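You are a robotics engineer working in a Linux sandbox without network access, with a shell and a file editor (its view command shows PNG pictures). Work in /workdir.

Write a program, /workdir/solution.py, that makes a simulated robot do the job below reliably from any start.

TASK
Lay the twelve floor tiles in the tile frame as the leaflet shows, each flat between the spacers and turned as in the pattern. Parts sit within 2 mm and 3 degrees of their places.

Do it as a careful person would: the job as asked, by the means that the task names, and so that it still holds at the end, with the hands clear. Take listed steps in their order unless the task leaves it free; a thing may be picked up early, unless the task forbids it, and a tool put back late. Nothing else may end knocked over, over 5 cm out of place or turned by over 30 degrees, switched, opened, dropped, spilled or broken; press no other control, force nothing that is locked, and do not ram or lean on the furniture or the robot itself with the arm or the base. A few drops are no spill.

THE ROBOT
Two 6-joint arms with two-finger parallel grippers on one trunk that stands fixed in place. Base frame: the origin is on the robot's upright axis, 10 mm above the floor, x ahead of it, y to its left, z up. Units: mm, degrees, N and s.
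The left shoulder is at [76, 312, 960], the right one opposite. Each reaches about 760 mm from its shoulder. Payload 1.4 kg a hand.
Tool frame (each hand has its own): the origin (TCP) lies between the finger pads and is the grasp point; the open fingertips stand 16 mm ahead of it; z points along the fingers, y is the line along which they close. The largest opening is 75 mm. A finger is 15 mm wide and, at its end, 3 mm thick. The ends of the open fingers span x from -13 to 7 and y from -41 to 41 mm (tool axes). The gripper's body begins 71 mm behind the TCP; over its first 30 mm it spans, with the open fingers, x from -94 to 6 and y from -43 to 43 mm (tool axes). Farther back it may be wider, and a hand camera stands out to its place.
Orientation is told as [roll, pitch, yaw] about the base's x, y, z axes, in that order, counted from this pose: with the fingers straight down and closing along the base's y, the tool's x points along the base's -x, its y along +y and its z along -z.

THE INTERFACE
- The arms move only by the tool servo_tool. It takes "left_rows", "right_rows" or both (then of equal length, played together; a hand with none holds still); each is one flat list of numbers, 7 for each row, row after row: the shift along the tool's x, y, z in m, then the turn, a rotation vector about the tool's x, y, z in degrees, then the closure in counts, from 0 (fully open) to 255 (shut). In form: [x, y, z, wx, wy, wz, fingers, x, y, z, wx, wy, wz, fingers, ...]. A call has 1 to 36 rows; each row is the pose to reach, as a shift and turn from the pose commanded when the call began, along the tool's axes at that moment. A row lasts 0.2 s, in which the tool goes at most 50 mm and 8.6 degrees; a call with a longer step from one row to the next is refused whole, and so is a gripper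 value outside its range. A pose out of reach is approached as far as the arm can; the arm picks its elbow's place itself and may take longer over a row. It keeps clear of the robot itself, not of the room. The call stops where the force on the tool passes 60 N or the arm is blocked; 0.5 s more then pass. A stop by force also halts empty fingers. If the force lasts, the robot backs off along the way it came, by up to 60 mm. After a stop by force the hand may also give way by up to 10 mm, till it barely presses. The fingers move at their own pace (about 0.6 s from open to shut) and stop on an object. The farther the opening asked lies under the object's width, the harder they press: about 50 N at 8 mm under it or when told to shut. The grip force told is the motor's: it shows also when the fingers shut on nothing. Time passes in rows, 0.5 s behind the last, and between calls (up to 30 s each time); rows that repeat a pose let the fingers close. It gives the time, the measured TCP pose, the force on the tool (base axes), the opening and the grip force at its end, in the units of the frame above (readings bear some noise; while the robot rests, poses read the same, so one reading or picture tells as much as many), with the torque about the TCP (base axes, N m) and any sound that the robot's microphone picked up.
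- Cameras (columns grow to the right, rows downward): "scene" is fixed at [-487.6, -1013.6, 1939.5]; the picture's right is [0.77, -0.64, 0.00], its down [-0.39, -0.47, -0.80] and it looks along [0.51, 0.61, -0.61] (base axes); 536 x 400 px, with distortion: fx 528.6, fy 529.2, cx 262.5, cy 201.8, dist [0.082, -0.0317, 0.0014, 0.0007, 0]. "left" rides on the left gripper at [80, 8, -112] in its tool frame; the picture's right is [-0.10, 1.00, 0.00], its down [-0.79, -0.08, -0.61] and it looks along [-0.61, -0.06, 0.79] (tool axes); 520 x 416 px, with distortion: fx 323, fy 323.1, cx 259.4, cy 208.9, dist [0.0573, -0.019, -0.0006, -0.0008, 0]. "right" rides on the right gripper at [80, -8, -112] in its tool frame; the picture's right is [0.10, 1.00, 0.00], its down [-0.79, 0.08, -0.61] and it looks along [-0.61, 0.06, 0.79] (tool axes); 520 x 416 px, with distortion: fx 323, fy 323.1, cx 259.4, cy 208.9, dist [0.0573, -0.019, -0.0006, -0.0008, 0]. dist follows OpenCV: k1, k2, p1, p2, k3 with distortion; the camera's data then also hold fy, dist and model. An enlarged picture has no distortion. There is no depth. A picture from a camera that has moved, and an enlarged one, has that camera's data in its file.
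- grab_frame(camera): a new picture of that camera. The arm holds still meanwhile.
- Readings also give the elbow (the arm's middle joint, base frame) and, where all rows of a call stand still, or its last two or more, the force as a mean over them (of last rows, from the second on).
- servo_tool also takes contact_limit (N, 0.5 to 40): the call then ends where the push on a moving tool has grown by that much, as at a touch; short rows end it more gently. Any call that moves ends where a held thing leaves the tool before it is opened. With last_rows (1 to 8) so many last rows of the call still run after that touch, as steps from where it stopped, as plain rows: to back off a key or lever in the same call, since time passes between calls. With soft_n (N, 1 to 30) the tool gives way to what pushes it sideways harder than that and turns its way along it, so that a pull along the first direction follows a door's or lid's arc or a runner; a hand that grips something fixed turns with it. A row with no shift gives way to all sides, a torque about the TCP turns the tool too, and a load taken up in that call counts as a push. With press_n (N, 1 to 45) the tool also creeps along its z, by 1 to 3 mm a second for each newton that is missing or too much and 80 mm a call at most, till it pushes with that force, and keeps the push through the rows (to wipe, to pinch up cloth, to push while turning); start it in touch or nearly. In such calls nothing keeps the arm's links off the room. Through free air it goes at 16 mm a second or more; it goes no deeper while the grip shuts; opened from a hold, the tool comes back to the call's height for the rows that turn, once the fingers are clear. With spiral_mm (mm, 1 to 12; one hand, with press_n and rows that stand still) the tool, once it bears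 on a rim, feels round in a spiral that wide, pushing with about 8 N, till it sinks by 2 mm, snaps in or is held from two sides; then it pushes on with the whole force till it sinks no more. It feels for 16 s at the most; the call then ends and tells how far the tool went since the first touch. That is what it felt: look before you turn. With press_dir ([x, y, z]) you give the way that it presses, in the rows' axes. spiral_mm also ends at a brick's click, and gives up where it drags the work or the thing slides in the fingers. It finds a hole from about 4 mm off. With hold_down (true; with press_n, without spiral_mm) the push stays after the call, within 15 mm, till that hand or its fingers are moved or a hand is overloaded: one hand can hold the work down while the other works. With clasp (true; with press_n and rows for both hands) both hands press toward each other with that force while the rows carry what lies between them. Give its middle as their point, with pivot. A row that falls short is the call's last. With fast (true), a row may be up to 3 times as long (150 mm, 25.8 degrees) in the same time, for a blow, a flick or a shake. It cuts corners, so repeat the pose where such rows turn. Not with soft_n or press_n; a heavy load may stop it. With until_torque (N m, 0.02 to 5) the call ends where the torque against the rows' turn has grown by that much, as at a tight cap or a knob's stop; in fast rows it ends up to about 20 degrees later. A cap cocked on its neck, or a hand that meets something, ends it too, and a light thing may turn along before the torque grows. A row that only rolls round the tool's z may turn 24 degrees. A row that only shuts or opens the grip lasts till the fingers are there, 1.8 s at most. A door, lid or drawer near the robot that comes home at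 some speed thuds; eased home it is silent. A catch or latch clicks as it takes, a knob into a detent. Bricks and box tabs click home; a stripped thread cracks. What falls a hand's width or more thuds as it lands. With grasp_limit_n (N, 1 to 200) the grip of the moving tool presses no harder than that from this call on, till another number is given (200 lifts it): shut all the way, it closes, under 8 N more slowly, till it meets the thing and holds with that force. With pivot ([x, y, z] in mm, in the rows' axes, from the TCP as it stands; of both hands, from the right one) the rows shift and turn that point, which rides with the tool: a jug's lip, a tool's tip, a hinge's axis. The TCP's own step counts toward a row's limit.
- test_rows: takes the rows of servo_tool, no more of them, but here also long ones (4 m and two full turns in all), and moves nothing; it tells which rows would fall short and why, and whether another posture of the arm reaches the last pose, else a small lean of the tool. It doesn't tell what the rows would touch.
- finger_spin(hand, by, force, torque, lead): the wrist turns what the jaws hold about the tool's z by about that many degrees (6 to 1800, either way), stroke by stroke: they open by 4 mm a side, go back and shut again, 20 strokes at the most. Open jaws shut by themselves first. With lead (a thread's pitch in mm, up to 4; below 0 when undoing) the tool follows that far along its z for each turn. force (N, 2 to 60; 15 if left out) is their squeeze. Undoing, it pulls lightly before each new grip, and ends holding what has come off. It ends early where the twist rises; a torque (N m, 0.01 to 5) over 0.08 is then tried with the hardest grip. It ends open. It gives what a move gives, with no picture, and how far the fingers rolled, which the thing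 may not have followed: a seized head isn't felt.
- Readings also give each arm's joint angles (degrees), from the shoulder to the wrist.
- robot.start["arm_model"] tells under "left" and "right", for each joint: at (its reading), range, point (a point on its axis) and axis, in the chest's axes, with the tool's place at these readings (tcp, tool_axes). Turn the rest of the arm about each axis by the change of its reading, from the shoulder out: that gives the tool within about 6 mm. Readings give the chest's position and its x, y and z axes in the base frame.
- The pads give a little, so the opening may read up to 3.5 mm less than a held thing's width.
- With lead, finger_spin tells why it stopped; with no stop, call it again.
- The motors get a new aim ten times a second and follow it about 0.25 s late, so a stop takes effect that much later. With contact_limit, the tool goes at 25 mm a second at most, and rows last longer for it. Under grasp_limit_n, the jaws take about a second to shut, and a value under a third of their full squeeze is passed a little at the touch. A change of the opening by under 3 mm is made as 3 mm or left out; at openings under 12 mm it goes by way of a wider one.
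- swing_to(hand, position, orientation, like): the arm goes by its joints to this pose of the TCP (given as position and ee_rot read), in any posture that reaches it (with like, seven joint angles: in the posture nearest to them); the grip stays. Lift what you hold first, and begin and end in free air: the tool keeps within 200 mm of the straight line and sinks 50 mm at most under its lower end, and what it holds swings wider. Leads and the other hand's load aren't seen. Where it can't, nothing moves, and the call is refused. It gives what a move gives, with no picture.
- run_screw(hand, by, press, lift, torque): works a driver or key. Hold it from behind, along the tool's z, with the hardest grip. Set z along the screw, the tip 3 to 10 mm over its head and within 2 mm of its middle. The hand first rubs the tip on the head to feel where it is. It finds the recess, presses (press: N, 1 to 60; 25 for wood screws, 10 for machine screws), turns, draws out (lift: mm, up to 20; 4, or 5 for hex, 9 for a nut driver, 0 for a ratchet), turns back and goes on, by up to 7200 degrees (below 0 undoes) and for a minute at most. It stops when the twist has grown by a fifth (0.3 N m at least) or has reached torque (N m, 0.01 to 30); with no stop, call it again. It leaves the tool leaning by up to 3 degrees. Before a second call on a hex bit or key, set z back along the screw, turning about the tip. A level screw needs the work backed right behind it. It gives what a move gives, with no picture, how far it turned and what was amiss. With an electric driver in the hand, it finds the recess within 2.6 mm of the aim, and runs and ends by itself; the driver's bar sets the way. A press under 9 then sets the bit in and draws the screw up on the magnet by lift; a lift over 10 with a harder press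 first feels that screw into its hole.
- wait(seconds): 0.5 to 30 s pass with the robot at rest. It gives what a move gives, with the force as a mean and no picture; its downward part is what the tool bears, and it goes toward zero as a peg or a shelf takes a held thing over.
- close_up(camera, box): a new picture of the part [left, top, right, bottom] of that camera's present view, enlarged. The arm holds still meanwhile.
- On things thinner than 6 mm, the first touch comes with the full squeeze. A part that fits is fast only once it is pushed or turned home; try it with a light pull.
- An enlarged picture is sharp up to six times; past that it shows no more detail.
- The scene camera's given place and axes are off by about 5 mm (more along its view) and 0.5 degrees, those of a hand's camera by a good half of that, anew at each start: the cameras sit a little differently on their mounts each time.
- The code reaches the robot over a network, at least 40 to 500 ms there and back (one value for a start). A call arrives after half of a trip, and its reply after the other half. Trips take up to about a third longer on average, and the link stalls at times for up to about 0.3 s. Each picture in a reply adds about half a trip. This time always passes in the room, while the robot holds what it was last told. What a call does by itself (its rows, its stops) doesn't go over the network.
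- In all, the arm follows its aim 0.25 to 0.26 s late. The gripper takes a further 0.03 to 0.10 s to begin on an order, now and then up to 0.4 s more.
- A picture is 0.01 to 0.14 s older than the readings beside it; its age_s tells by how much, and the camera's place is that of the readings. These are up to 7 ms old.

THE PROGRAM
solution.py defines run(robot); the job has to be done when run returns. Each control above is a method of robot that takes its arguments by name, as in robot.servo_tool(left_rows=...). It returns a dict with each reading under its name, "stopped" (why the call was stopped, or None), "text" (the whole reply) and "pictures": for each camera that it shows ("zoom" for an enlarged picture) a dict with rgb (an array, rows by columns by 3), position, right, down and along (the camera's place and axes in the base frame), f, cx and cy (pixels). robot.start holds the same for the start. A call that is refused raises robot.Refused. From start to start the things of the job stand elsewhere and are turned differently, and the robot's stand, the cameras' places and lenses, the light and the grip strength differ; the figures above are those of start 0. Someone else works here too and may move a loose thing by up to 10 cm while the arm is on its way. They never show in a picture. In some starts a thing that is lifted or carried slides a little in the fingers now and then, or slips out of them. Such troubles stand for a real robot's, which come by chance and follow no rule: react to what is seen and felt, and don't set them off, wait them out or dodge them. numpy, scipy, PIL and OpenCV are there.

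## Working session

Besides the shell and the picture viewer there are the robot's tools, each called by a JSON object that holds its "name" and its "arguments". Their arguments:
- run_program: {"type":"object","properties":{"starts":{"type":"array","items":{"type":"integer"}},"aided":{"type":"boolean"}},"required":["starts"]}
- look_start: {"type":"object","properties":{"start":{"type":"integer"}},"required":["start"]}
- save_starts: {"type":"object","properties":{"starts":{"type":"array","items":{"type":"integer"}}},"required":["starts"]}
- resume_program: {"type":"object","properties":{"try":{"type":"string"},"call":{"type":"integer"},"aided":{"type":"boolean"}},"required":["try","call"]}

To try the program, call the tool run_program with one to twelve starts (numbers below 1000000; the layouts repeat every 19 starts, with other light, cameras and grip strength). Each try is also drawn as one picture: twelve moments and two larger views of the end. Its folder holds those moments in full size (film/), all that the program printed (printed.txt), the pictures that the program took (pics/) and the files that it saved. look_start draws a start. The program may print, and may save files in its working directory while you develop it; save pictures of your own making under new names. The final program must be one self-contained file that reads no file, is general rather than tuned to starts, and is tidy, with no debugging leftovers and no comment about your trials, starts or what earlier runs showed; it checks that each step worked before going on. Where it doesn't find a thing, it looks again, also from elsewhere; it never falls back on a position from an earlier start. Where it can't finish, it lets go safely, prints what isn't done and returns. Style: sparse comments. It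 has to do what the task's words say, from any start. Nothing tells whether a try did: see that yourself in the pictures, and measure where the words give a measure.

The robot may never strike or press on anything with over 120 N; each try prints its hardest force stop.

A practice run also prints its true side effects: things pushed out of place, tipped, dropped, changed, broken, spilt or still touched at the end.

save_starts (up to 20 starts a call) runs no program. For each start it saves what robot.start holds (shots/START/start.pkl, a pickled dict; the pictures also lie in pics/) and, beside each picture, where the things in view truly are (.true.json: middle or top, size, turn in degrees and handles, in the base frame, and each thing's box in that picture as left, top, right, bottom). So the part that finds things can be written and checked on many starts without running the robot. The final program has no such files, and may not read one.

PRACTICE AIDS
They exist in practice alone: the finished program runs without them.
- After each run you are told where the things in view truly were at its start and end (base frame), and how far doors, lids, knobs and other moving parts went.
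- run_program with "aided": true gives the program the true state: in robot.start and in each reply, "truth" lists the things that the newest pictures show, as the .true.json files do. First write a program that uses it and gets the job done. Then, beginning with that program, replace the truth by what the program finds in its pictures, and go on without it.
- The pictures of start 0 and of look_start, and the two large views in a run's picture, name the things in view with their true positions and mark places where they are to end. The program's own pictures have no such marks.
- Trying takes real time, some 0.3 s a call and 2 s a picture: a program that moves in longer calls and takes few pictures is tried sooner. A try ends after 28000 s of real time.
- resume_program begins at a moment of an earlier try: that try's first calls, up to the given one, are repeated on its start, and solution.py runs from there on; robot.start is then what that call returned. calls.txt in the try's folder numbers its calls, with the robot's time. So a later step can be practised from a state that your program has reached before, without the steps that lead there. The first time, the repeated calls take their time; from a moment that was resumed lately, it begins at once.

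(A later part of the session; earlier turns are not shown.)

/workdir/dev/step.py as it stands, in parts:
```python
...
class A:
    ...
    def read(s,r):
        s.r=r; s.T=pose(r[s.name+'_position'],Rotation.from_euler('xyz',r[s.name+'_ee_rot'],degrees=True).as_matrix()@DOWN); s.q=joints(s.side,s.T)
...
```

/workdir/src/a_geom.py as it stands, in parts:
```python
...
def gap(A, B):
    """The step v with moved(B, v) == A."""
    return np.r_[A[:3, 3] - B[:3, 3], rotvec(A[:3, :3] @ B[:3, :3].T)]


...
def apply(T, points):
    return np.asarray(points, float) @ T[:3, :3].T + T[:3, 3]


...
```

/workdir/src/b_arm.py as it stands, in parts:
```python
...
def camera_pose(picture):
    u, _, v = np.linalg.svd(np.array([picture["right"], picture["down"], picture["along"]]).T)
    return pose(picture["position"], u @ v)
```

{"name": "run_program", "arguments": {"starts": [0,1,2,3,4,5,6,7,9,10,11,12]}}

```text
start 0: the program ran to its end; ended at 70 s after 50 calls; force stops 0; side effects: none; picture: runs/010_start0/film.png
truly, at the start (base frame, mm): tile frame middle [469.0, 175.0, 741.0], turned -96.0 degrees; red corner tile middle [530.0, -110.0, 750.0], turned -1.0 degrees; blue border tile middle [430.0, 487.0, 750.0], turned -89.0 degrees; blue border tile middle [531.0, -191.0, 750.0], turned -177.0 degrees; red corner tile middle [428.0, 569.0, 750.0], turned 0.0 degrees; blue border tile middle [432.0, 405.0, 750.0], turned -88.0 degrees; yellow centre tile middle [532.0, -273.0, 750.0], turned -1.0 degrees; yellow centre tile middle [512.0, 489.0, 750.0], turned 1.0 degrees; blue border tile middle [448.0, -110.0, 750.0], turned 93.0 degrees; red corner tile middle [464.0, -277.0, 750.0], turned 168.0 degrees; blue border tile middle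 [510.0, 571.0, 750.0], turned -178.0 degrees; blue border tile middle [449.0, -192.0, 750.0], turned -1.0 degrees; red corner tile middle [514.0, 407.0, 750.0], turned 1.0 degrees; first tile board middle [471.0, 488.0, 736.0], turned -89.0 degrees; second tile board middle [490.0, -192.0, 736.0], turned -89.0 degrees
truly, at the end (base frame, mm): tile frame middle [469.0, 175.0, 741.0], turned -96.0 degrees; red corner tile middle [530.0, -110.0, 750.0], turned -1.0 degrees; blue border tile middle [430.0, 487.0, 750.0], turned -89.0 degrees; blue border tile middle [531.0, -191.0, 750.0], turned -177.0 degrees; red corner tile middle [428.0, 569.0, 750.0], turned 0.0 degrees; blue border tile middle [432.0, 405.0, 750.0], turned -88.0 degrees; yellow centre tile middle [532.0, -273.0, 750.0], turned -1.0 degrees; yellow centre tile middle [512.0, 489.0, 750.0], turned 1.0 degrees; blue border tile middle [448.0, -110.0, 750.0], turned 93.0 degrees; red corner tile middle [464.0, -277.0, 750.0], turned 168.0 degrees; blue border tile middle [510.0, 571.0, 750.0], turned -178.0 degrees; blue border tile middle [449.0, -192.0, 750.0], turned -1.0 degrees; red corner tile middle [514.0, 407.0, 750.0], turned 1.0 degrees; first tile board middle [471.0, 488.0, 736.0], turned -89.0 degrees; second tile board middle [490.0, -192.0, 736.0], turned -89.0 degrees

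start 1: the program ran to its end; ended at 71 s after 50 calls; force stops 0; side effects: none; picture: runs/010_start1/film.png
truly, at the start (base frame, mm): tile frame middle [489.0, 54.0, 756.0], turned 172.0 degrees; red corner tile middle [578.0, -144.0, 766.0], turned -89.0 degrees; blue border tile middle [427.0, 400.0, 766.0], turned 104.0 degrees; blue border tile middle [575.0, -245.0, 766.0], turned -178.0 degrees; red corner tile middle [409.0, 486.0, 766.0], turned 2.0 degrees; blue border tile middle [419.0, 322.0, 766.0], turned -86.0 degrees; yellow centre tile middle [587.0, -331.0, 766.0], turned -125.0 degrees; yellow centre tile middle [496.0, 409.0, 766.0], turned 3.0 degrees; blue border tile middle [493.0, -162.0, 766.0], turned 92.0 degrees; red corner tile middle [492.0, -326.0, 766.0], turned -91.0 degrees; blue border tile middle [488.0, 508.0, 766.0], turned -61.0 degrees; blue border tile middle [493.0, -244.0, 766.0], turned -2.0 degrees; red corner tile middle [501.0, 327.0, 766.0], turned 3.0 degrees; first tile board middle [455.0, 406.0, 752.0], turned -87.0 degrees; second tile board middle [534.0, -244.0, 752.0], turned -90.0 degrees
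truly, at the end (base frame, mm): tile frame middle [489.0, 54.0, 756.0], turned 172.0 degrees; red corner tile middle [578.0, -144.0, 766.0], turned -89.0 degrees; blue border tile middle [427.0, 400.0, 766.0], turned 104.0 degrees; blue border tile middle [575.0, -245.0, 766.0], turned -178.0 degrees; red corner tile middle [409.0, 486.0, 766.0], turned 2.0 degrees; blue border tile middle [419.0, 322.0, 766.0], turned -86.0 degrees; yellow centre tile middle [587.0, -331.0, 766.0], turned -125.0 degrees; yellow centre tile middle [496.0, 409.0, 766.0], turned 3.0 degrees; blue border tile middle [493.0, -162.0, 766.0], turned 92.0 degrees; red corner tile middle [492.0, -326.0, 766.0], turned -91.0 degrees; blue border tile middle [488.0, 508.0, 766.0], turned -61.0 degrees; blue border tile middle [493.0, -244.0, 766.0], turned -2.0 degrees; red corner tile middle [501.0, 327.0, 766.0], turned 3.0 degrees; first tile board middle [455.0, 406.0, 752.0], turned -87.0 degrees; second tile board middle [534.0, -244.0, 752.0], turned -90.0 degrees

start 2: the program ran to its end; ended at 80 s after 50 calls; force stops 0; side effects: none; picture: runs/010_start2/film.png
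truly, at the start (base frame, mm): tile frame middle [505.0, 116.0, 753.0], turned -88.0 degrees; red corner tile middle [481.0, -178.0, 763.0], turned -9.0 degrees; blue border tile middle [459.0, 436.0, 763.0], turned -98.0 degrees; blue border tile middle [471.0, -260.0, 763.0], turned 175.0 degrees; red corner tile middle [471.0, 518.0, 763.0], turned -9.0 degrees; blue border tile middle [462.0, 338.0, 763.0], turned -6.0 degrees; yellow centre tile middle [482.0, -334.0, 763.0], turned 157.0 degrees; yellow centre tile middle [540.0, 424.0, 763.0], turned -8.0 degrees; blue border tile middle [399.0, -169.0, 763.0], turned 85.0 degrees; red corner tile middle [381.0, -332.0, 763.0], turned -98.0 degrees; blue border tile middle [552.0, 506.0, 763.0], turned 173.0 degrees; blue border tile middle [390.0, -251.0, 763.0], turned -9.0 degrees; red corner tile middle [528.0, 343.0, 763.0], turned -8.0 degrees; second tile board middle [431.0, -255.0, 749.0], turned -97.0 degrees; first tile board middle [500.0, 430.0, 749.0], turned -98.0 degrees
truly, at the end (base frame, mm): tile frame middle [505.0, 116.0, 753.0], turned -88.0 degrees; red corner tile middle [481.0, -178.0, 763.0], turned -9.0 degrees; blue border tile middle [459.0, 436.0, 763.0], turned -98.0 degrees; blue border tile middle [471.0, -260.0, 763.0], turned 175.0 degrees; red corner tile middle [471.0, 518.0, 763.0], turned -9.0 degrees; blue border tile middle [462.0, 338.0, 763.0], turned -6.0 degrees; yellow centre tile middle [482.0, -334.0, 763.0], turned 157.0 degrees; yellow centre tile middle [540.0, 424.0, 763.0], turned -8.0 degrees; blue border tile middle [399.0, -169.0, 763.0], turned 85.0 degrees; red corner tile middle [381.0, -332.0, 763.0], turned -98.0 degrees; blue border tile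 middle [552.0, 506.0, 763.0], turned 173.0 degrees; blue border tile middle [390.0, -251.0, 763.0], turned -9.0 degrees; red corner tile middle [528.0, 343.0, 763.0], turned -8.0 degrees; first tile board middle [500.0, 430.0, 749.0], turned -98.0 degrees; second tile board middle [431.0, -255.0, 749.0], turned -97.0 degrees

start 3: the program ran to its end; ended at 75 s after 50 calls; force stops 0; side effects: none; picture: runs/010_start3/film.png
truly, at the start (base frame, mm): tile frame middle [530.0, 36.0, 758.0], turned -77.0 degrees; red corner tile middle [534.0, -228.0, 768.0], turned -6.0 degrees; blue border tile middle [464.0, 356.0, 768.0], turned -90.0 degrees; blue border tile middle [527.0, -310.0, 768.0], turned 178.0 degrees; red corner tile middle [463.0, 438.0, 768.0], turned -1.0 degrees; blue border tile middle [465.0, 274.0, 768.0], turned -89.0 degrees; yellow centre tile middle [521.0, -392.0, 768.0], turned -6.0 degrees; yellow centre tile middle [546.0, 357.0, 768.0], turned 0.0 degrees; blue border tile middle [452.0, -222.0, 768.0], turned 88.0 degrees; red corner tile middle [439.0, -385.0, 768.0], turned -95.0 degrees; blue border tile middle [545.0, 439.0, 768.0], turned -179.0 degrees; blue border tile middle [446.0, -303.0, 768.0], turned -6.0 degrees; red corner tile middle [547.0, 275.0, 768.0], turned 0.0 degrees; first tile board middle [505.0, 357.0, 754.0], turned -90.0 degrees; second tile board middle [486.0, -307.0, 754.0], turned -94.0 degrees; green plug middle [508.0, 725.0, 766.0], turned 41.0 degrees
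truly, at the end (base frame, mm): tile frame middle [530.0, 36.0, 758.0], turned -77.0 degrees; red corner tile middle [534.0, -228.0, 768.0], turned -6.0 degrees; blue border tile middle [464.0, 356.0, 768.0], turned -90.0 degrees; blue border tile middle [527.0, -310.0, 768.0], turned 178.0 degrees; red corner tile middle [463.0, 438.0, 768.0], turned -1.0 degrees; blue border tile middle [465.0, 274.0, 768.0], turned -89.0 degrees; yellow centre tile middle [521.0, -392.0, 768.0], turned -6.0 degrees; yellow centre tile middle [546.0, 357.0, 768.0], turned 0.0 degrees; blue border tile middle [452.0, -222.0, 768.0], turned 88.0 degrees; red corner tile middle [439.0, -385.0, 768.0], turned -95.0 degrees; blue border tile middle [545.0, 439.0, 768.0], turned -179.0 degrees; blue border tile middle [446.0, -303.0, 768.0], turned -6.0 degrees; red corner tile middle [547.0, 275.0, 768.0], turned 0.0 degrees; first tile board middle [505.0, 357.0, 754.0], turned -90.0 degrees; second tile board middle [486.0, -307.0, 754.0], turned -94.0 degrees; green plug middle [508.0, 725.0, 766.0], turned 41.0 degrees

start 4: the program crashed; ended at 21 s after 12 calls; force stops 0; side effects: none; picture: runs/010_start4/film.png
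truly, at the start (base frame, mm): tile frame middle [463.0, 204.0, 751.0], turned 171.0 degrees; red corner tile middle [501.0, -78.0, 761.0], turned -3.0 degrees; blue border tile middle [379.0, 523.0, 761.0], turned -90.0 degrees; blue border tile middle [490.0, -157.0, 761.0], turned -64.0 degrees; red corner tile middle [379.0, 605.0, 761.0], turned -1.0 degrees; blue border tile middle [374.0, 406.0, 761.0], turned -94.0 degrees; yellow centre tile middle [499.0, -242.0, 761.0], turned -3.0 degrees; yellow centre tile middle [456.0, 532.0, 761.0], turned -67.0 degrees; blue border tile middle [419.0, -77.0, 761.0], turned 91.0 degrees; red corner tile middle [412.0, -264.0, 761.0], turned 85.0 degrees; blue border tile middle [461.0, 604.0, 761.0], turned -179.0 degrees; blue border tile middle [418.0, -159.0, 761.0], turned -3.0 degrees; red corner tile middle [478.0, 429.0, 761.0], turned 149.0 degrees; first tile board middle [420.0, 523.0, 747.0], turned -90.0 degrees; second tile board middle [459.0, -160.0, 747.0], turned -91.0 degrees
truly, at the end (base frame, mm): tile frame middle [463.0, 204.0, 751.0], turned 171.0 degrees; red corner tile middle [501.0, -78.0, 761.0], turned -3.0 degrees; blue border tile middle [379.0, 523.0, 761.0], turned -90.0 degrees; blue border tile middle [490.0, -157.0, 761.0], turned -64.0 degrees; red corner tile middle [379.0, 605.0, 761.0], turned -1.0 degrees; blue border tile middle [374.0, 406.0, 761.0], turned -94.0 degrees; yellow centre tile middle [499.0, -242.0, 761.0], turned -3.0 degrees; yellow centre tile middle [456.0, 532.0, 761.0], turned -67.0 degrees; blue border tile middle [419.0, -77.0, 761.0], turned 91.0 degrees; red corner tile middle [412.0, -264.0, 761.0], turned 85.0 degrees; blue border tile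 middle [461.0, 604.0, 761.0], turned -179.0 degrees; blue border tile middle [418.0, -159.0, 761.0], turned -3.0 degrees; red corner tile middle [478.0, 429.0, 761.0], turned 149.0 degrees; second tile board middle [459.0, -160.0, 747.0], turned -91.0 degrees
Traceback (most recent call last):
  File "solution.py", line 282, in run
    a.go(pose((300,40*a.side,900),facing(-20*a.side,0))); snap(a,tag='survey')
    ~~~~^^^^^^^^^^^^^^^^^^^^^^^^^^^^^^^^^^^^^^^^^^^^^^^^
  File "solution.py", line 216, in go
    self.finish(path + path[-1:] * 3, line[-1], way * (steps[-4:].sum(0) * way > 0.5))
    ~~~~~~~~~~~^^^^^^^^^^^^^^^^^^^^^^^^^^^^^^^^^^^^^^^^^^^^^^^^^^^^^^^^^^^^^^^^^^^^^^^
  File "solution.py", line 192, in finish
    self.play(path + [goal + self.lead.mean(0)])
    ~~~~~~~~~^^^^^^^^^^^^^^^^^^^^^^^^^^^^^^^^^^^
  File "solution.py", line 185, in play
    raise Setback(f"{self.name} arm stopped: {reply['stopped'] or 'out of reach'}")
<run_path>.Setback: left arm stopped: out of reach

start 5: the program ran to its end; ended at 73 s after 50 calls; force stops 0; side effects: none; picture: runs/010_start5/film.png
truly, at the start (base frame, mm): tile frame middle [487.0, 77.0, 742.0], turned -62.0 degrees; red corner tile middle [480.0, -168.0, 752.0], turned 0.0 degrees; blue border tile middle [413.0, 428.0, 752.0], turned 48.0 degrees; blue border tile middle [482.0, -250.0, 752.0], turned -176.0 degrees; red corner tile middle [430.0, 516.0, 752.0], turned -5.0 degrees; blue border tile middle [412.0, 329.0, 752.0], turned -22.0 degrees; yellow centre tile middle [484.0, -332.0, 752.0], turned 0.0 degrees; yellow centre tile middle [506.0, 429.0, 752.0], turned -4.0 degrees; blue border tile middle [382.0, -174.0, 752.0], turned -4.0 degrees; red corner tile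 middle [402.0, -334.0, 752.0], turned -89.0 degrees; blue border tile middle [494.0, 529.0, 752.0], turned -3.0 degrees; blue border tile middle [400.0, -252.0, 752.0], turned 0.0 degrees; red corner tile middle [501.0, 347.0, 752.0], turned -4.0 degrees; first tile board middle [465.0, 431.0, 738.0], turned -94.0 degrees; second tile board middle [441.0, -251.0, 738.0], turned -88.0 degrees
truly, at the end (base frame, mm): tile frame middle [487.0, 77.0, 742.0], turned -62.0 degrees; red corner tile middle [480.0, -168.0, 752.0], turned 0.0 degrees; blue border tile middle [413.0, 428.0, 752.0], turned 48.0 degrees; blue border tile middle [482.0, -250.0, 752.0], turned -176.0 degrees; red corner tile middle [430.0, 516.0, 752.0], turned -5.0 degrees; blue border tile middle [412.0, 329.0, 752.0], turned -22.0 degrees; yellow centre tile middle [484.0, -332.0, 752.0], turned 0.0 degrees; yellow centre tile middle [506.0, 429.0, 752.0], turned -4.0 degrees; blue border tile middle [382.0, -174.0, 752.0], turned -4.0 degrees; red corner tile middle [402.0, -334.0, 752.0], turned -89.0 degrees; blue border tile middle [494.0, 529.0, 752.0], turned -3.0 degrees; blue border tile middle [400.0, -252.0, 752.0], turned 0.0 degrees; red corner tile middle [501.0, 347.0, 752.0], turned -4.0 degrees; first tile board middle [465.0, 431.0, 738.0], turned -94.0 degrees; second tile board middle [441.0, -251.0, 738.0], turned -88.0 degrees

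start 6: the program ran to its end; ended at 87 s after 50 calls; force stops 0; side effects: none; picture: runs/010_start6/film.png
truly, at the start (base frame, mm): tile frame middle [559.0, 44.0, 751.0], turned 91.0 degrees; red corner tile middle [579.0, -300.0, 760.0], turned 156.0 degrees; blue border tile middle [534.0, 342.0, 760.0], turned 161.0 degrees; blue border tile middle [545.0, -378.0, 760.0], turned 167.0 degrees; red corner tile middle [521.0, 425.0, 760.0], turned 25.0 degrees; blue border tile middle [511.0, 243.0, 760.0], turned -94.0 degrees; yellow centre tile middle [523.0, -457.0, 760.0], turned -17.0 degrees; yellow centre tile middle [600.0, 318.0, 760.0], turned -5.0 degrees; blue border tile middle [488.0, -277.0, 760.0], turned 77.0 degrees; red corner tile middle [444.0, -435.0, 760.0], turned -106.0 degrees; blue border tile middle [607.0, 399.0, 760.0], turned 176.0 degrees; blue border tile middle [466.0, -356.0, 760.0], turned -17.0 degrees; red corner tile middle [593.0, 236.0, 760.0], turned -5.0 degrees; second tile board middle [505.0, -367.0, 746.0], turned -105.0 degrees; first tile board middle [559.0, 321.0, 746.0], turned -95.0 degrees
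truly, at the end (base frame, mm): tile frame middle [559.0, 44.0, 751.0], turned 91.0 degrees; red corner tile middle [579.0, -300.0, 760.0], turned 156.0 degrees; blue border tile middle [534.0, 342.0, 760.0], turned 161.0 degrees; blue border tile middle [545.0, -378.0, 760.0], turned 167.0 degrees; red corner tile middle [521.0, 425.0, 760.0], turned 25.0 degrees; blue border tile middle [511.0, 243.0, 760.0], turned -94.0 degrees; yellow centre tile middle [523.0, -457.0, 760.0], turned -17.0 degrees; yellow centre tile middle [600.0, 318.0, 760.0], turned -5.0 degrees; blue border tile middle [488.0, -277.0, 760.0], turned 77.0 degrees; red corner tile middle [444.0, -435.0, 760.0], turned -106.0 degrees; blue border tile middle [607.0, 399.0, 760.0], turned 176.0 degrees; blue border tile middle [466.0, -356.0, 760.0], turned -17.0 degrees; red corner tile middle [593.0, 236.0, 760.0], turned -5.0 degrees; second tile board middle [505.0, -367.0, 746.0], turned -105.0 degrees; first tile board middle [559.0, 321.0, 746.0], turned -95.0 degrees

start 7: the program ran to its end; ended at 83 s after 50 calls; force stops 0; side effects: none; picture: runs/010_start7/film.png
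truly, at the start (base frame, mm): tile frame middle [500.0, 33.0, 751.0], turned 41.0 degrees; red corner tile middle [570.0, -254.0, 760.0], turned -35.0 degrees; blue border tile middle [447.0, 398.0, 760.0], turned -91.0 degrees; blue border tile middle [526.0, -323.0, 760.0], turned 149.0 degrees; red corner tile middle [449.0, 480.0, 760.0], turned -2.0 degrees; blue border tile middle [445.0, 316.0, 760.0], turned -90.0 degrees; yellow centre tile middle [481.0, -392.0, 760.0], turned -35.0 degrees; yellow centre tile middle [529.0, 396.0, 760.0], turned -1.0 degrees; blue border tile middle [501.0, -209.0, 760.0], turned 59.0 degrees; red corner tile middle [416.0, -365.0, 760.0], turned -29.0 degrees; blue border tile middle [531.0, 478.0, 760.0], turned 180.0 degrees; blue border tile middle [457.0, -278.0, 760.0], turned -35.0 degrees; red corner tile middle [539.0, 319.0, 760.0], turned -29.0 degrees; first tile board middle [488.0, 397.0, 746.0], turned -91.0 degrees; second tile board middle [491.0, -301.0, 746.0], turned -123.0 degrees
truly, at the end (base frame, mm): tile frame middle [500.0, 33.0, 751.0], turned 41.0 degrees; red corner tile middle [570.0, -254.0, 760.0], turned -35.0 degrees; blue border tile middle [447.0, 398.0, 760.0], turned -91.0 degrees; blue border tile middle [526.0, -323.0, 760.0], turned 149.0 degrees; red corner tile middle [449.0, 480.0, 760.0], turned -2.0 degrees; blue border tile middle [445.0, 316.0, 760.0], turned -90.0 degrees; yellow centre tile middle [481.0, -392.0, 760.0], turned -35.0 degrees; yellow centre tile middle [529.0, 396.0, 760.0], turned -1.0 degrees; blue border tile middle [501.0, -209.0, 760.0], turned 59.0 degrees; red corner tile middle [416.0, -365.0, 760.0], turned -29.0 degrees; blue border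 tile middle [531.0, 478.0, 760.0], turned 180.0 degrees; blue border tile middle [457.0, -278.0, 760.0], turned -35.0 degrees; red corner tile middle [539.0, 319.0, 760.0], turned -29.0 degrees; first tile board middle [488.0, 397.0, 746.0], turned -91.0 degrees; second tile board middle [491.0, -301.0, 746.0], turned -123.0 degrees; green plug middle [457.0, 774.0, 759.0], turned -151.0 degrees

start 9: the program ran to its end; ended at 70 s after 50 calls; force stops 0; side effects: none; picture: runs/010_start9/film.png
truly, at the start (base frame, mm): tile frame middle [486.0, 54.0, 754.0], turned -94.0 degrees; red corner tile middle [483.0, -166.0, 763.0], turned -8.0 degrees; blue border tile middle [458.0, 402.0, 763.0], turned -96.0 degrees; blue border tile middle [474.0, -248.0, 763.0], turned 176.0 degrees; red corner tile middle [466.0, 484.0, 763.0], turned -7.0 degrees; blue border tile middle [449.0, 320.0, 763.0], turned -95.0 degrees; yellow centre tile middle [465.0, -329.0, 763.0], turned -8.0 degrees; yellow centre tile middle [539.0, 394.0, 763.0], turned -6.0 degrees; blue border tile middle [402.0, -157.0, 763.0], turned 86.0 degrees; red corner tile middle [384.0, -320.0, 763.0], turned -97.0 degrees; blue border tile middle [558.0, 467.0, 763.0], turned -56.0 degrees; blue border tile middle [393.0, -239.0, 763.0], turned -8.0 degrees; red corner tile middle [530.0, 325.0, 763.0], turned -7.0 degrees; second tile board middle [433.0, -243.0, 749.0], turned -96.0 degrees; first tile board middle [498.0, 398.0, 749.0], turned -96.0 degrees
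truly, at the end (base frame, mm): tile frame middle [486.0, 54.0, 754.0], turned -94.0 degrees; red corner tile middle [483.0, -166.0, 763.0], turned -8.0 degrees; blue border tile middle [458.0, 402.0, 763.0], turned -96.0 degrees; blue border tile middle [474.0, -248.0, 763.0], turned 176.0 degrees; red corner tile middle [466.0, 484.0, 763.0], turned -7.0 degrees; blue border tile middle [449.0, 320.0, 763.0], turned -95.0 degrees; yellow centre tile middle [465.0, -329.0, 763.0], turned -8.0 degrees; yellow centre tile middle [539.0, 394.0, 763.0], turned -6.0 degrees; blue border tile middle [402.0, -157.0, 763.0], turned 86.0 degrees; red corner tile middle [384.0, -320.0, 763.0], turned -97.0 degrees; blue border tile middle [558.0, 467.0, 763.0], turned -56.0 degrees; blue border tile middle [393.0, -239.0, 763.0], turned -8.0 degrees; red corner tile middle [530.0, 325.0, 763.0], turned -7.0 degrees; first tile board middle [498.0, 398.0, 749.0], turned -96.0 degrees; second tile board middle [433.0, -243.0, 749.0], turned -96.0 degrees

start 10: the program ran to its end; ended at 76 s after 51 calls; force stops 0; side effects: none; picture: runs/010_start10/film.png
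truly, at the start (base frame, mm): tile frame middle [509.0, 154.0, 757.0], turned 16.0 degrees; red corner tile middle [550.0, -104.0, 767.0], turned -6.0 degrees; blue border tile middle [471.0, 513.0, 767.0], turned -91.0 degrees; blue border tile middle [545.0, -186.0, 767.0], turned 178.0 degrees; red corner tile middle [459.0, 592.0, 767.0], turned -177.0 degrees; blue border tile middle [469.0, 431.0, 767.0], turned -90.0 degrees; yellow centre tile middle [540.0, -267.0, 767.0], turned -6.0 degrees; yellow centre tile middle [553.0, 511.0, 767.0], turned -1.0 degrees; blue border tile middle [468.0, -99.0, 767.0], turned 88.0 degrees; red corner tile middle [458.0, -262.0, 767.0], turned -95.0 degrees; blue border tile middle [554.0, 593.0, 767.0], turned 180.0 degrees; blue border tile middle [463.0, -181.0, 767.0], turned -6.0 degrees; red corner tile middle [551.0, 429.0, 767.0], turned -1.0 degrees; second tile board middle [504.0, -183.0, 753.0], turned -94.0 degrees; first tile board middle [512.0, 512.0, 753.0], turned -91.0 degrees
truly, at the end (base frame, mm): tile frame middle [509.0, 154.0, 757.0], turned 16.0 degrees; red corner tile middle [550.0, -104.0, 767.0], turned -6.0 degrees; blue border tile middle [471.0, 513.0, 767.0], turned -91.0 degrees; blue border tile middle [545.0, -186.0, 767.0], turned 178.0 degrees; red corner tile middle [459.0, 592.0, 767.0], turned -177.0 degrees; blue border tile middle [469.0, 431.0, 767.0], turned -90.0 degrees; yellow centre tile middle [553.0, 511.0, 767.0], turned -1.0 degrees; blue border tile middle [468.0, -99.0, 767.0], turned 88.0 degrees; red corner tile middle [458.0, -262.0, 767.0], turned -95.0 degrees; blue border tile middle [554.0, 593.0, 767.0], turned 180.0 degrees; blue border tile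 middle [463.0, -181.0, 767.0], turned -6.0 degrees; red corner tile middle [551.0, 429.0, 767.0], turned -1.0 degrees; first tile board middle [512.0, 512.0, 753.0], turned -91.0 degrees; second tile board middle [504.0, -183.0, 753.0], turned -94.0 degrees

start 11: the program ran to its end; ended at 74 s after 50 calls; force stops 0; side effects: none; picture: runs/010_start11/film.png
truly, at the start (base frame, mm): tile frame middle [461.0, 85.0, 748.0], turned -90.0 degrees; red corner tile middle [469.0, -186.0, 758.0], turned -3.0 degrees; blue border tile middle [449.0, 396.0, 758.0], turned -98.0 degrees; blue border tile middle [468.0, -268.0, 758.0], turned -179.0 degrees; red corner tile middle [460.0, 478.0, 758.0], turned -9.0 degrees; blue border tile middle [438.0, 315.0, 758.0], turned -97.0 degrees; yellow centre tile middle [470.0, -368.0, 758.0], turned 159.0 degrees; yellow centre tile middle [530.0, 385.0, 758.0], turned -8.0 degrees; blue border tile middle [393.0, -168.0, 758.0], turned 43.0 degrees; red corner tile middle [385.0, -349.0, 758.0], turned -92.0 degrees; blue border tile middle [541.0, 467.0, 758.0], turned 173.0 degrees; blue border tile middle [386.0, -267.0, 758.0], turned -3.0 degrees; red corner tile middle [519.0, 304.0, 758.0], turned -8.0 degrees; second tile board middle [427.0, -268.0, 744.0], turned -91.0 degrees; first tile board middle [489.0, 391.0, 744.0], turned -98.0 degrees; tile leaflet middle [719.0, -99.0, 870.0], turned -97.0 degrees
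truly, at the end (base frame, mm): tile frame middle [461.0, 85.0, 748.0], turned -90.0 degrees; red corner tile middle [469.0, -186.0, 758.0], turned -3.0 degrees; blue border tile middle [449.0, 396.0, 758.0], turned -98.0 degrees; blue border tile middle [468.0, -268.0, 758.0], turned -179.0 degrees; red corner tile middle [460.0, 478.0, 758.0], turned -9.0 degrees; blue border tile middle [438.0, 315.0, 758.0], turned -97.0 degrees; yellow centre tile middle [470.0, -368.0, 758.0], turned 159.0 degrees; yellow centre tile middle [530.0, 385.0, 758.0], turned -8.0 degrees; blue border tile middle [393.0, -168.0, 758.0], turned 43.0 degrees; red corner tile middle [385.0, -349.0, 758.0], turned -92.0 degrees; blue border tile middle [541.0, 467.0, 758.0], turned 173.0 degrees; blue border tile middle [386.0, -267.0, 758.0], turned -3.0 degrees; red corner tile middle [519.0, 304.0, 758.0], turned -8.0 degrees; first tile board middle [489.0, 391.0, 744.0], turned -98.0 degrees; second tile board middle [427.0, -268.0, 744.0], turned -91.0 degrees

start 12: the program ran to its end; ended at 97 s after 51 calls; force stops 0; side effects: none; picture: runs/010_start12/film.png
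truly, at the start (base frame, mm): tile frame middle [521.0, 147.0, 751.0], turned 95.0 degrees; red corner tile middle [477.0, -89.0, 760.0], turned 112.0 degrees; blue border tile middle [432.0, 522.0, 760.0], turned -90.0 degrees; blue border tile middle [483.0, -167.0, 760.0], turned -76.0 degrees; red corner tile middle [432.0, 604.0, 760.0], turned -1.0 degrees; blue border tile middle [433.0, 440.0, 760.0], turned -89.0 degrees; yellow centre tile middle [506.0, -236.0, 760.0], turned 6.0 degrees; yellow centre tile middle [514.0, 522.0, 760.0], turned 0.0 degrees; blue border tile middle [402.0, -84.0, 760.0], turned 100.0 degrees; red corner tile middle [419.0, -263.0, 760.0], turned 8.0 degrees; blue border tile middle [514.0, 604.0, 760.0], turned -179.0 degrees; blue border tile middle [413.0, -165.0, 760.0], turned 6.0 degrees; red corner tile middle [515.0, 440.0, 760.0], turned 0.0 degrees; second tile board middle [454.0, -160.0, 746.0], turned -82.0 degrees
truly, at the end (base frame, mm): tile frame middle [521.0, 147.0, 751.0], turned 95.0 degrees; red corner tile middle [477.0, -89.0, 760.0], turned 112.0 degrees; blue border tile middle [432.0, 522.0, 760.0], turned -90.0 degrees; blue border tile middle [483.0, -167.0, 760.0], turned -76.0 degrees; red corner tile middle [432.0, 604.0, 760.0], turned -1.0 degrees; blue border tile middle [433.0, 440.0, 760.0], turned -89.0 degrees; yellow centre tile middle [506.0, -236.0, 760.0], turned 6.0 degrees; yellow centre tile middle [514.0, 522.0, 760.0], turned 0.0 degrees; blue border tile middle [402.0, -84.0, 760.0], turned 100.0 degrees; red corner tile middle [419.0, -263.0, 760.0], turned 8.0 degrees; blue border tile middle [514.0, 604.0, 760.0], turned -179.0 degrees; blue border tile middle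 [413.0, -165.0, 760.0], turned 6.0 degrees; red corner tile middle [515.0, 440.0, 760.0], turned 0.0 degrees; first tile board middle [473.0, 522.0, 746.0], turned -90.0 degrees; second tile board middle [454.0, -160.0, 746.0], turned -82.0 degrees
```

```bash
cd /workdir; ls runs
```

```text
002_start1
003_start8
004_start8
005_start8
006_start8
007_start8
008_start3
008_start8
009_start8
010_start0
010_start1
010_start10
010_start11
010_start12
010_start2
010_start3
010_start4
010_start5
010_start6
010_start7
010_start9
```

```bash
cd /workdir; python3 - <<'EOF'
import pickle
for s in range(19):
    d=pickle.load(open(f'shots/{s}/start.pkl','rb')); print(s,d['left_position'],d['left_ee_rot'],d['right_position'],d['right_ee_rot'])
EOF
cat > sv.py <<'EOF'
import pickle,sys,cv2,numpy as np
def mont(ims,cols,out,sc=1):
    ims=[cv2.resize(np.ascontiguousarray(i[:416,:520]),(int(520*sc),int(416*sc)),interpolation=cv2.INTER_AREA) for i in ims]
    while len(ims)%cols: ims.append(ims[0]*0)
    cv2.imwrite(out,np.vstack([np.hstack(ims[k:k+cols]) for k in range(0,len(ims),cols)]))
EOF
python3 - <<'EOF'
import sys; sys.path.insert(0,'/workdir')
from sv import *
ims=[]
for s in (0,1,2,3,5,6,7,9,10,11,12):
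    L=pickle.load(open(f'/workdir/runs/010_start{s}/log.pkl','rb'))
    ims+=[L[i]['pic']['rgb'][...,::-1] for i in (0,4,8)]
mont(ims,6,'/workdir/v/tmp.png',.55)
EOF
```

```text
0 [323.5, 523.1, 949.6] [0.9, -0.2, 0.6] [266.7, -463.3, 981.5] [-0.3, 0.0, -0.5]
1 [283.1, 431.3, 963.0] [0.0, 1.1, 0.5] [238.8, -491.7, 984.5] [-0.6, 0.0, -0.6]
2 [282.2, 436.4, 1005.6] [0.3, 0.3, 0.5] [278.3, -184.3, 1010.7] [0.6, 0.1, 0.2]
3 [296.2, 412.2, 966.7] [0.5, 0.4, 0.5] [221.9, -508.2, 964.8] [-0.1, 0.1, -0.5]
4 [253.6, 476.4, 988.9] [0.5, 0.3, 0.6] [305.7, -129.8, 1008.1] [0.5, 0.3, 0.6]
5 [354.9, 483.2, 951.6] [0.7, -0.3, 0.5] [352.8, -228.7, 992.1] [0.5, 0.0, 0.1]
6 [298.6, 398.6, 980.0] [0.3, 1.0, 0.5] [323.1, -224.4, 960.1] [0.7, 0.0, 0.2]
7 [294.4, 413.9, 957.6] [0.2, 1.1, 0.6] [292.5, -264.4, 959.7] [0.7, -0.2, 0.0]
8 [287.7, 423.6, 951.3] [0.3, 0.7, 0.3] [232.0, -496.2, 1008.1] [-0.6, 0.1, -0.4]
9 [285.0, 429.1, 959.4] [0.2, 1.4, 0.6] [335.3, -205.9, 962.0] [0.6, 0.1, 0.3]
10 [349.4, 187.7, 967.4] [0.4, -0.5, -0.2] [298.0, -148.9, 1016.6] [0.6, 0.1, 0.3]
11 [288.0, 423.1, 988.4] [0.5, 0.7, 0.5] [364.3, -281.5, 956.7] [0.8, -0.2, 0.2]
12 [294.4, 160.2, 1010.2] [0.4, -0.5, -0.5] [300.6, -142.3, 960.2] [0.6, 0.1, 0.4]
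13 [309.1, 538.7, 957.9] [0.8, -0.1, 0.5] [273.3, -449.0, 958.2] [0.1, 0.5, -0.6]
14 [257.2, 472.4, 1011.7] [0.4, 0.4, 0.4] [271.0, -454.5, 959.3] [-0.1, 0.3, -0.3]
15 [268.3, 455.5, 996.7] [0.1, 0.9, 0.5] [286.5, -168.5, 1014.7] [0.5, 0.2, 0.5]
16 [291.7, 411.1, 959.1] [0.1, 0.9, 0.5] [311.7, -241.1, 989.6] [0.8, -0.2, 0.2]
17 [302.7, 389.1, 958.1] [0.3, 1.2, 0.5] [282.8, -275.4, 1026.9] [0.4, -0.2, 0.0]
18 [340.8, 502.5, 955.8] [0.7, -0.3, 0.4] [306.5, -539.8, 954.6] [-0.8, 0.1, -0.6]
```

View /workdir/v/tmp.png

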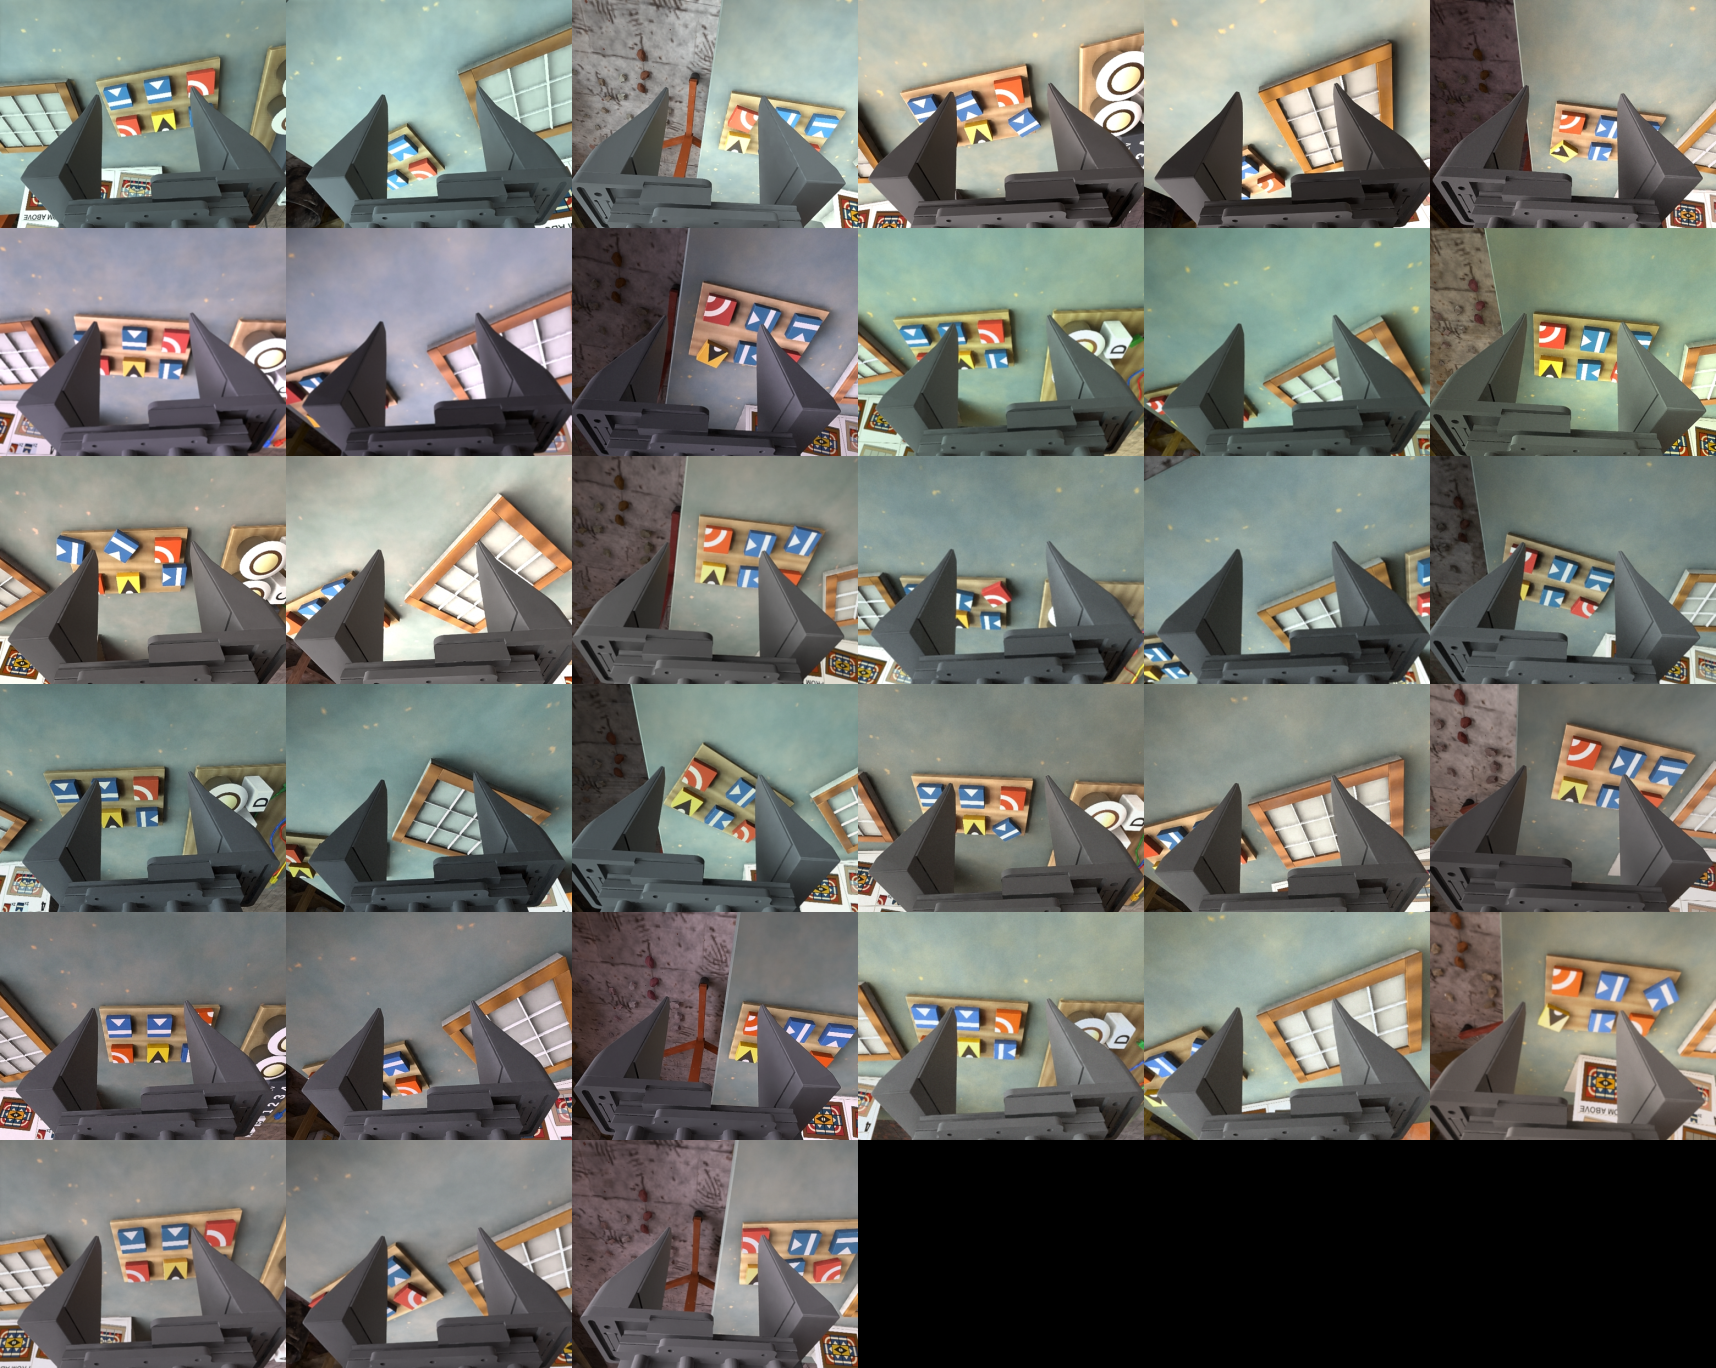

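```bash
cd /workdir; python3 - <<'EOF'
from sv import *
exec(open('src/a_geom.py').read()); exec(open('src/b_arm.py').read())
np.set_printoptions(precision=2,suppress=True,linewidth=200)
ims=[]
for s,idx in ((1,(5,6,7)),(7,(13,14,15))):
    L=pickle.load(open(f'/workdir/runs/010_start{s}/log.pkl','rb'))
    for i in idx:
        e=L[i]; p=e['pic']; im=p['rgb'][...,::-1].copy(); im=(255*(im/255)**.7).astype(np.uint8); C=inv(e['mount']); w=e['width']/2
        print(e['arm'],e['width'],p['f'],p['cx'],p['cy'],im.shape,gap(e['reading']@e['mount'],camera_pose(p)),e['mount'][:3,3])
        for sg in (-1,1):
            for x,y,z in ((6,0,16),(-6,0,16),(6,3,16),(6,0,0),(6,0,-20),(6,0,-40),(-22,0,0),(-42,0,-20)):
                X=apply(C,(x,sg*(w+y),z)); cv2.circle(im,(int(round(p['cx']+p['f']*X[0]/X[2])),int(round(p['cy']+p['f']*X[1]/X[2]))),2,(0,0,255),-1)
        ims.append(im)
mont(ims,3,'v/tmp.png',1.1)
EOF
```

```text
left 75.0 651.5 258.5 198.3 (417, 520, 3) [ 0.13  0.08  0.43  0.04  0.07 -0.01] [  78.79    9.07 -112.31]
left 49.0 651.5 258.5 198.3 (417, 520, 3) [ 0.03 -0.02  0.43  0.03  0.06  0.03] [  78.79    9.07 -112.31]
left 20.0 651.5 258.5 198.3 (417, 520, 3) [ 0.13  0.18  0.43  0.03  0.06 -0.02] [  78.79    9.07 -112.31]
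right 74.9 651.5 258.5 198.3 (417, 520, 3) [-0.12 -0.24 -0.09 -0.03 -0.03  0.03] [  81.61   -7.34 -111.28]
right 49.0 651.5 258.5 198.3 (417, 520, 3) [-0.12 -0.24 -0.09 -0.02 -0.02  0.01] [  81.61   -7.34 -111.28]
right 19.9 651.5 258.5 198.3 (417, 520, 3) [-0.12 -0.14 -0.09 -0.02 -0.02  0.01] [  81.61   -7.34 -111.28]
```

View /workdir/v/tmp.png

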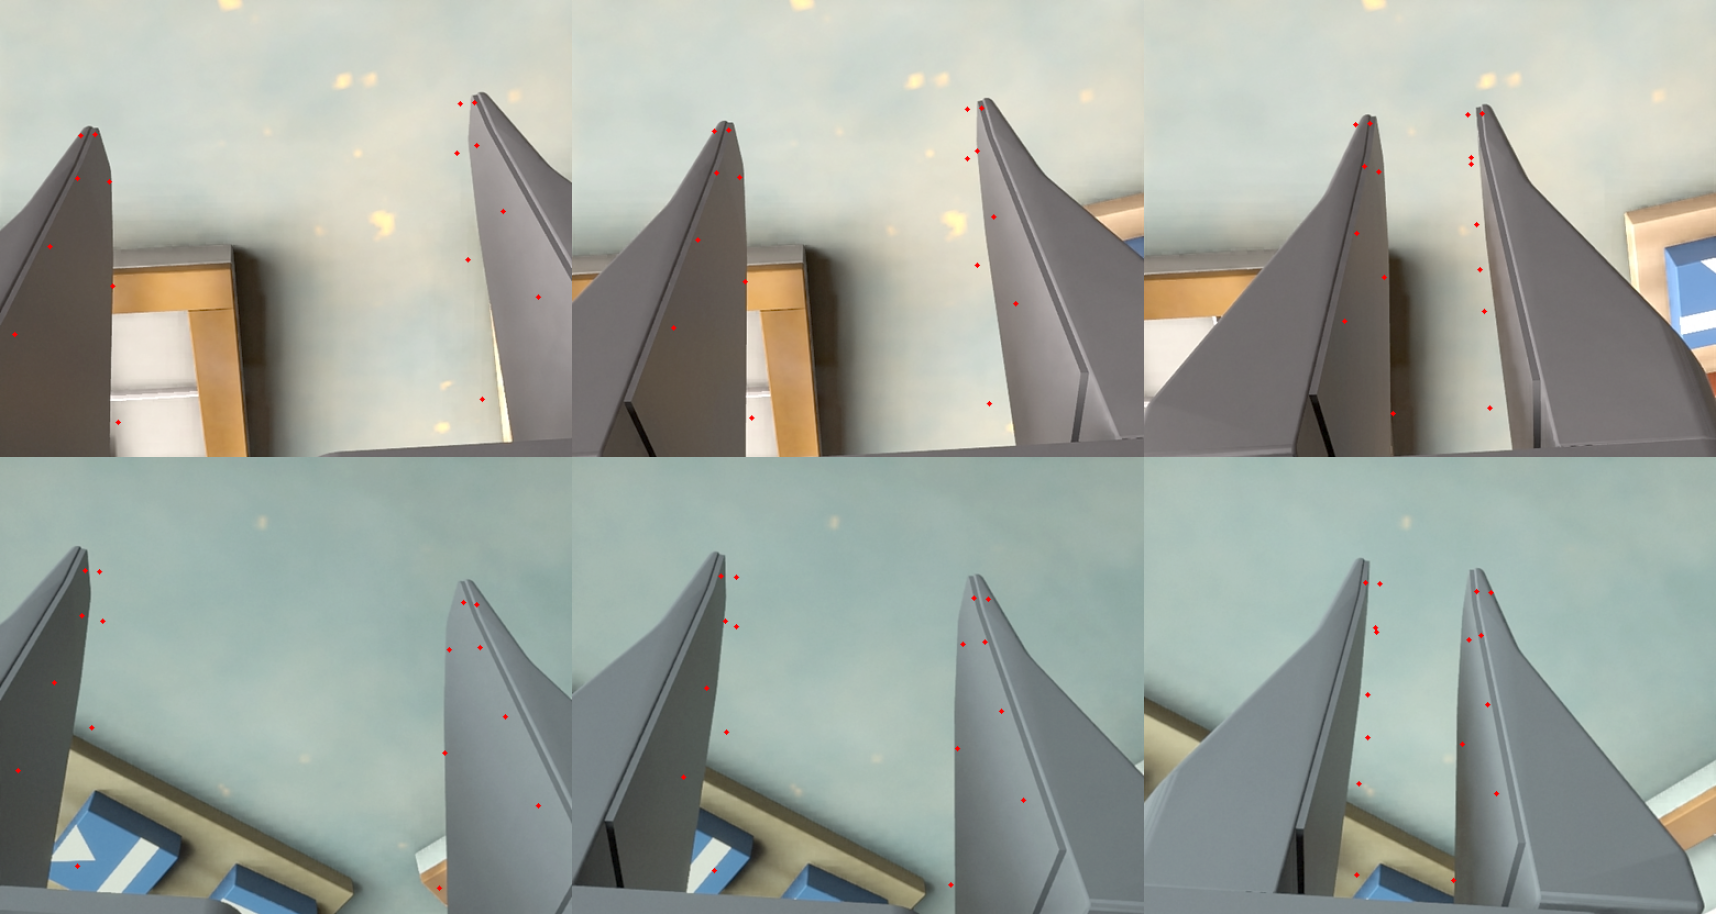

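```bash
cd /workdir; python3 - <<'EOF'
from sv import *
ims=[]
for s in (0,1,2,3,5,6,7,9,10,11,12):
    L=pickle.load(open(f'/workdir/runs/010_start{s}/log.pkl','rb'))
    ims+=[L[i]['pic']['rgb'][40:290,100:420,::-1] for i in (6,14)]
while len(ims)%6: ims.append(ims[0]*0)
cv2.imwrite('v/tmp.png',cv2.resize(np.vstack([np.hstack(ims[k:k+6]) for k in range(0,len(ims),6)]),None,fx=.85,fy=.85,interpolation=cv2.INTER_AREA))
EOF
```

```text
(no output)
```

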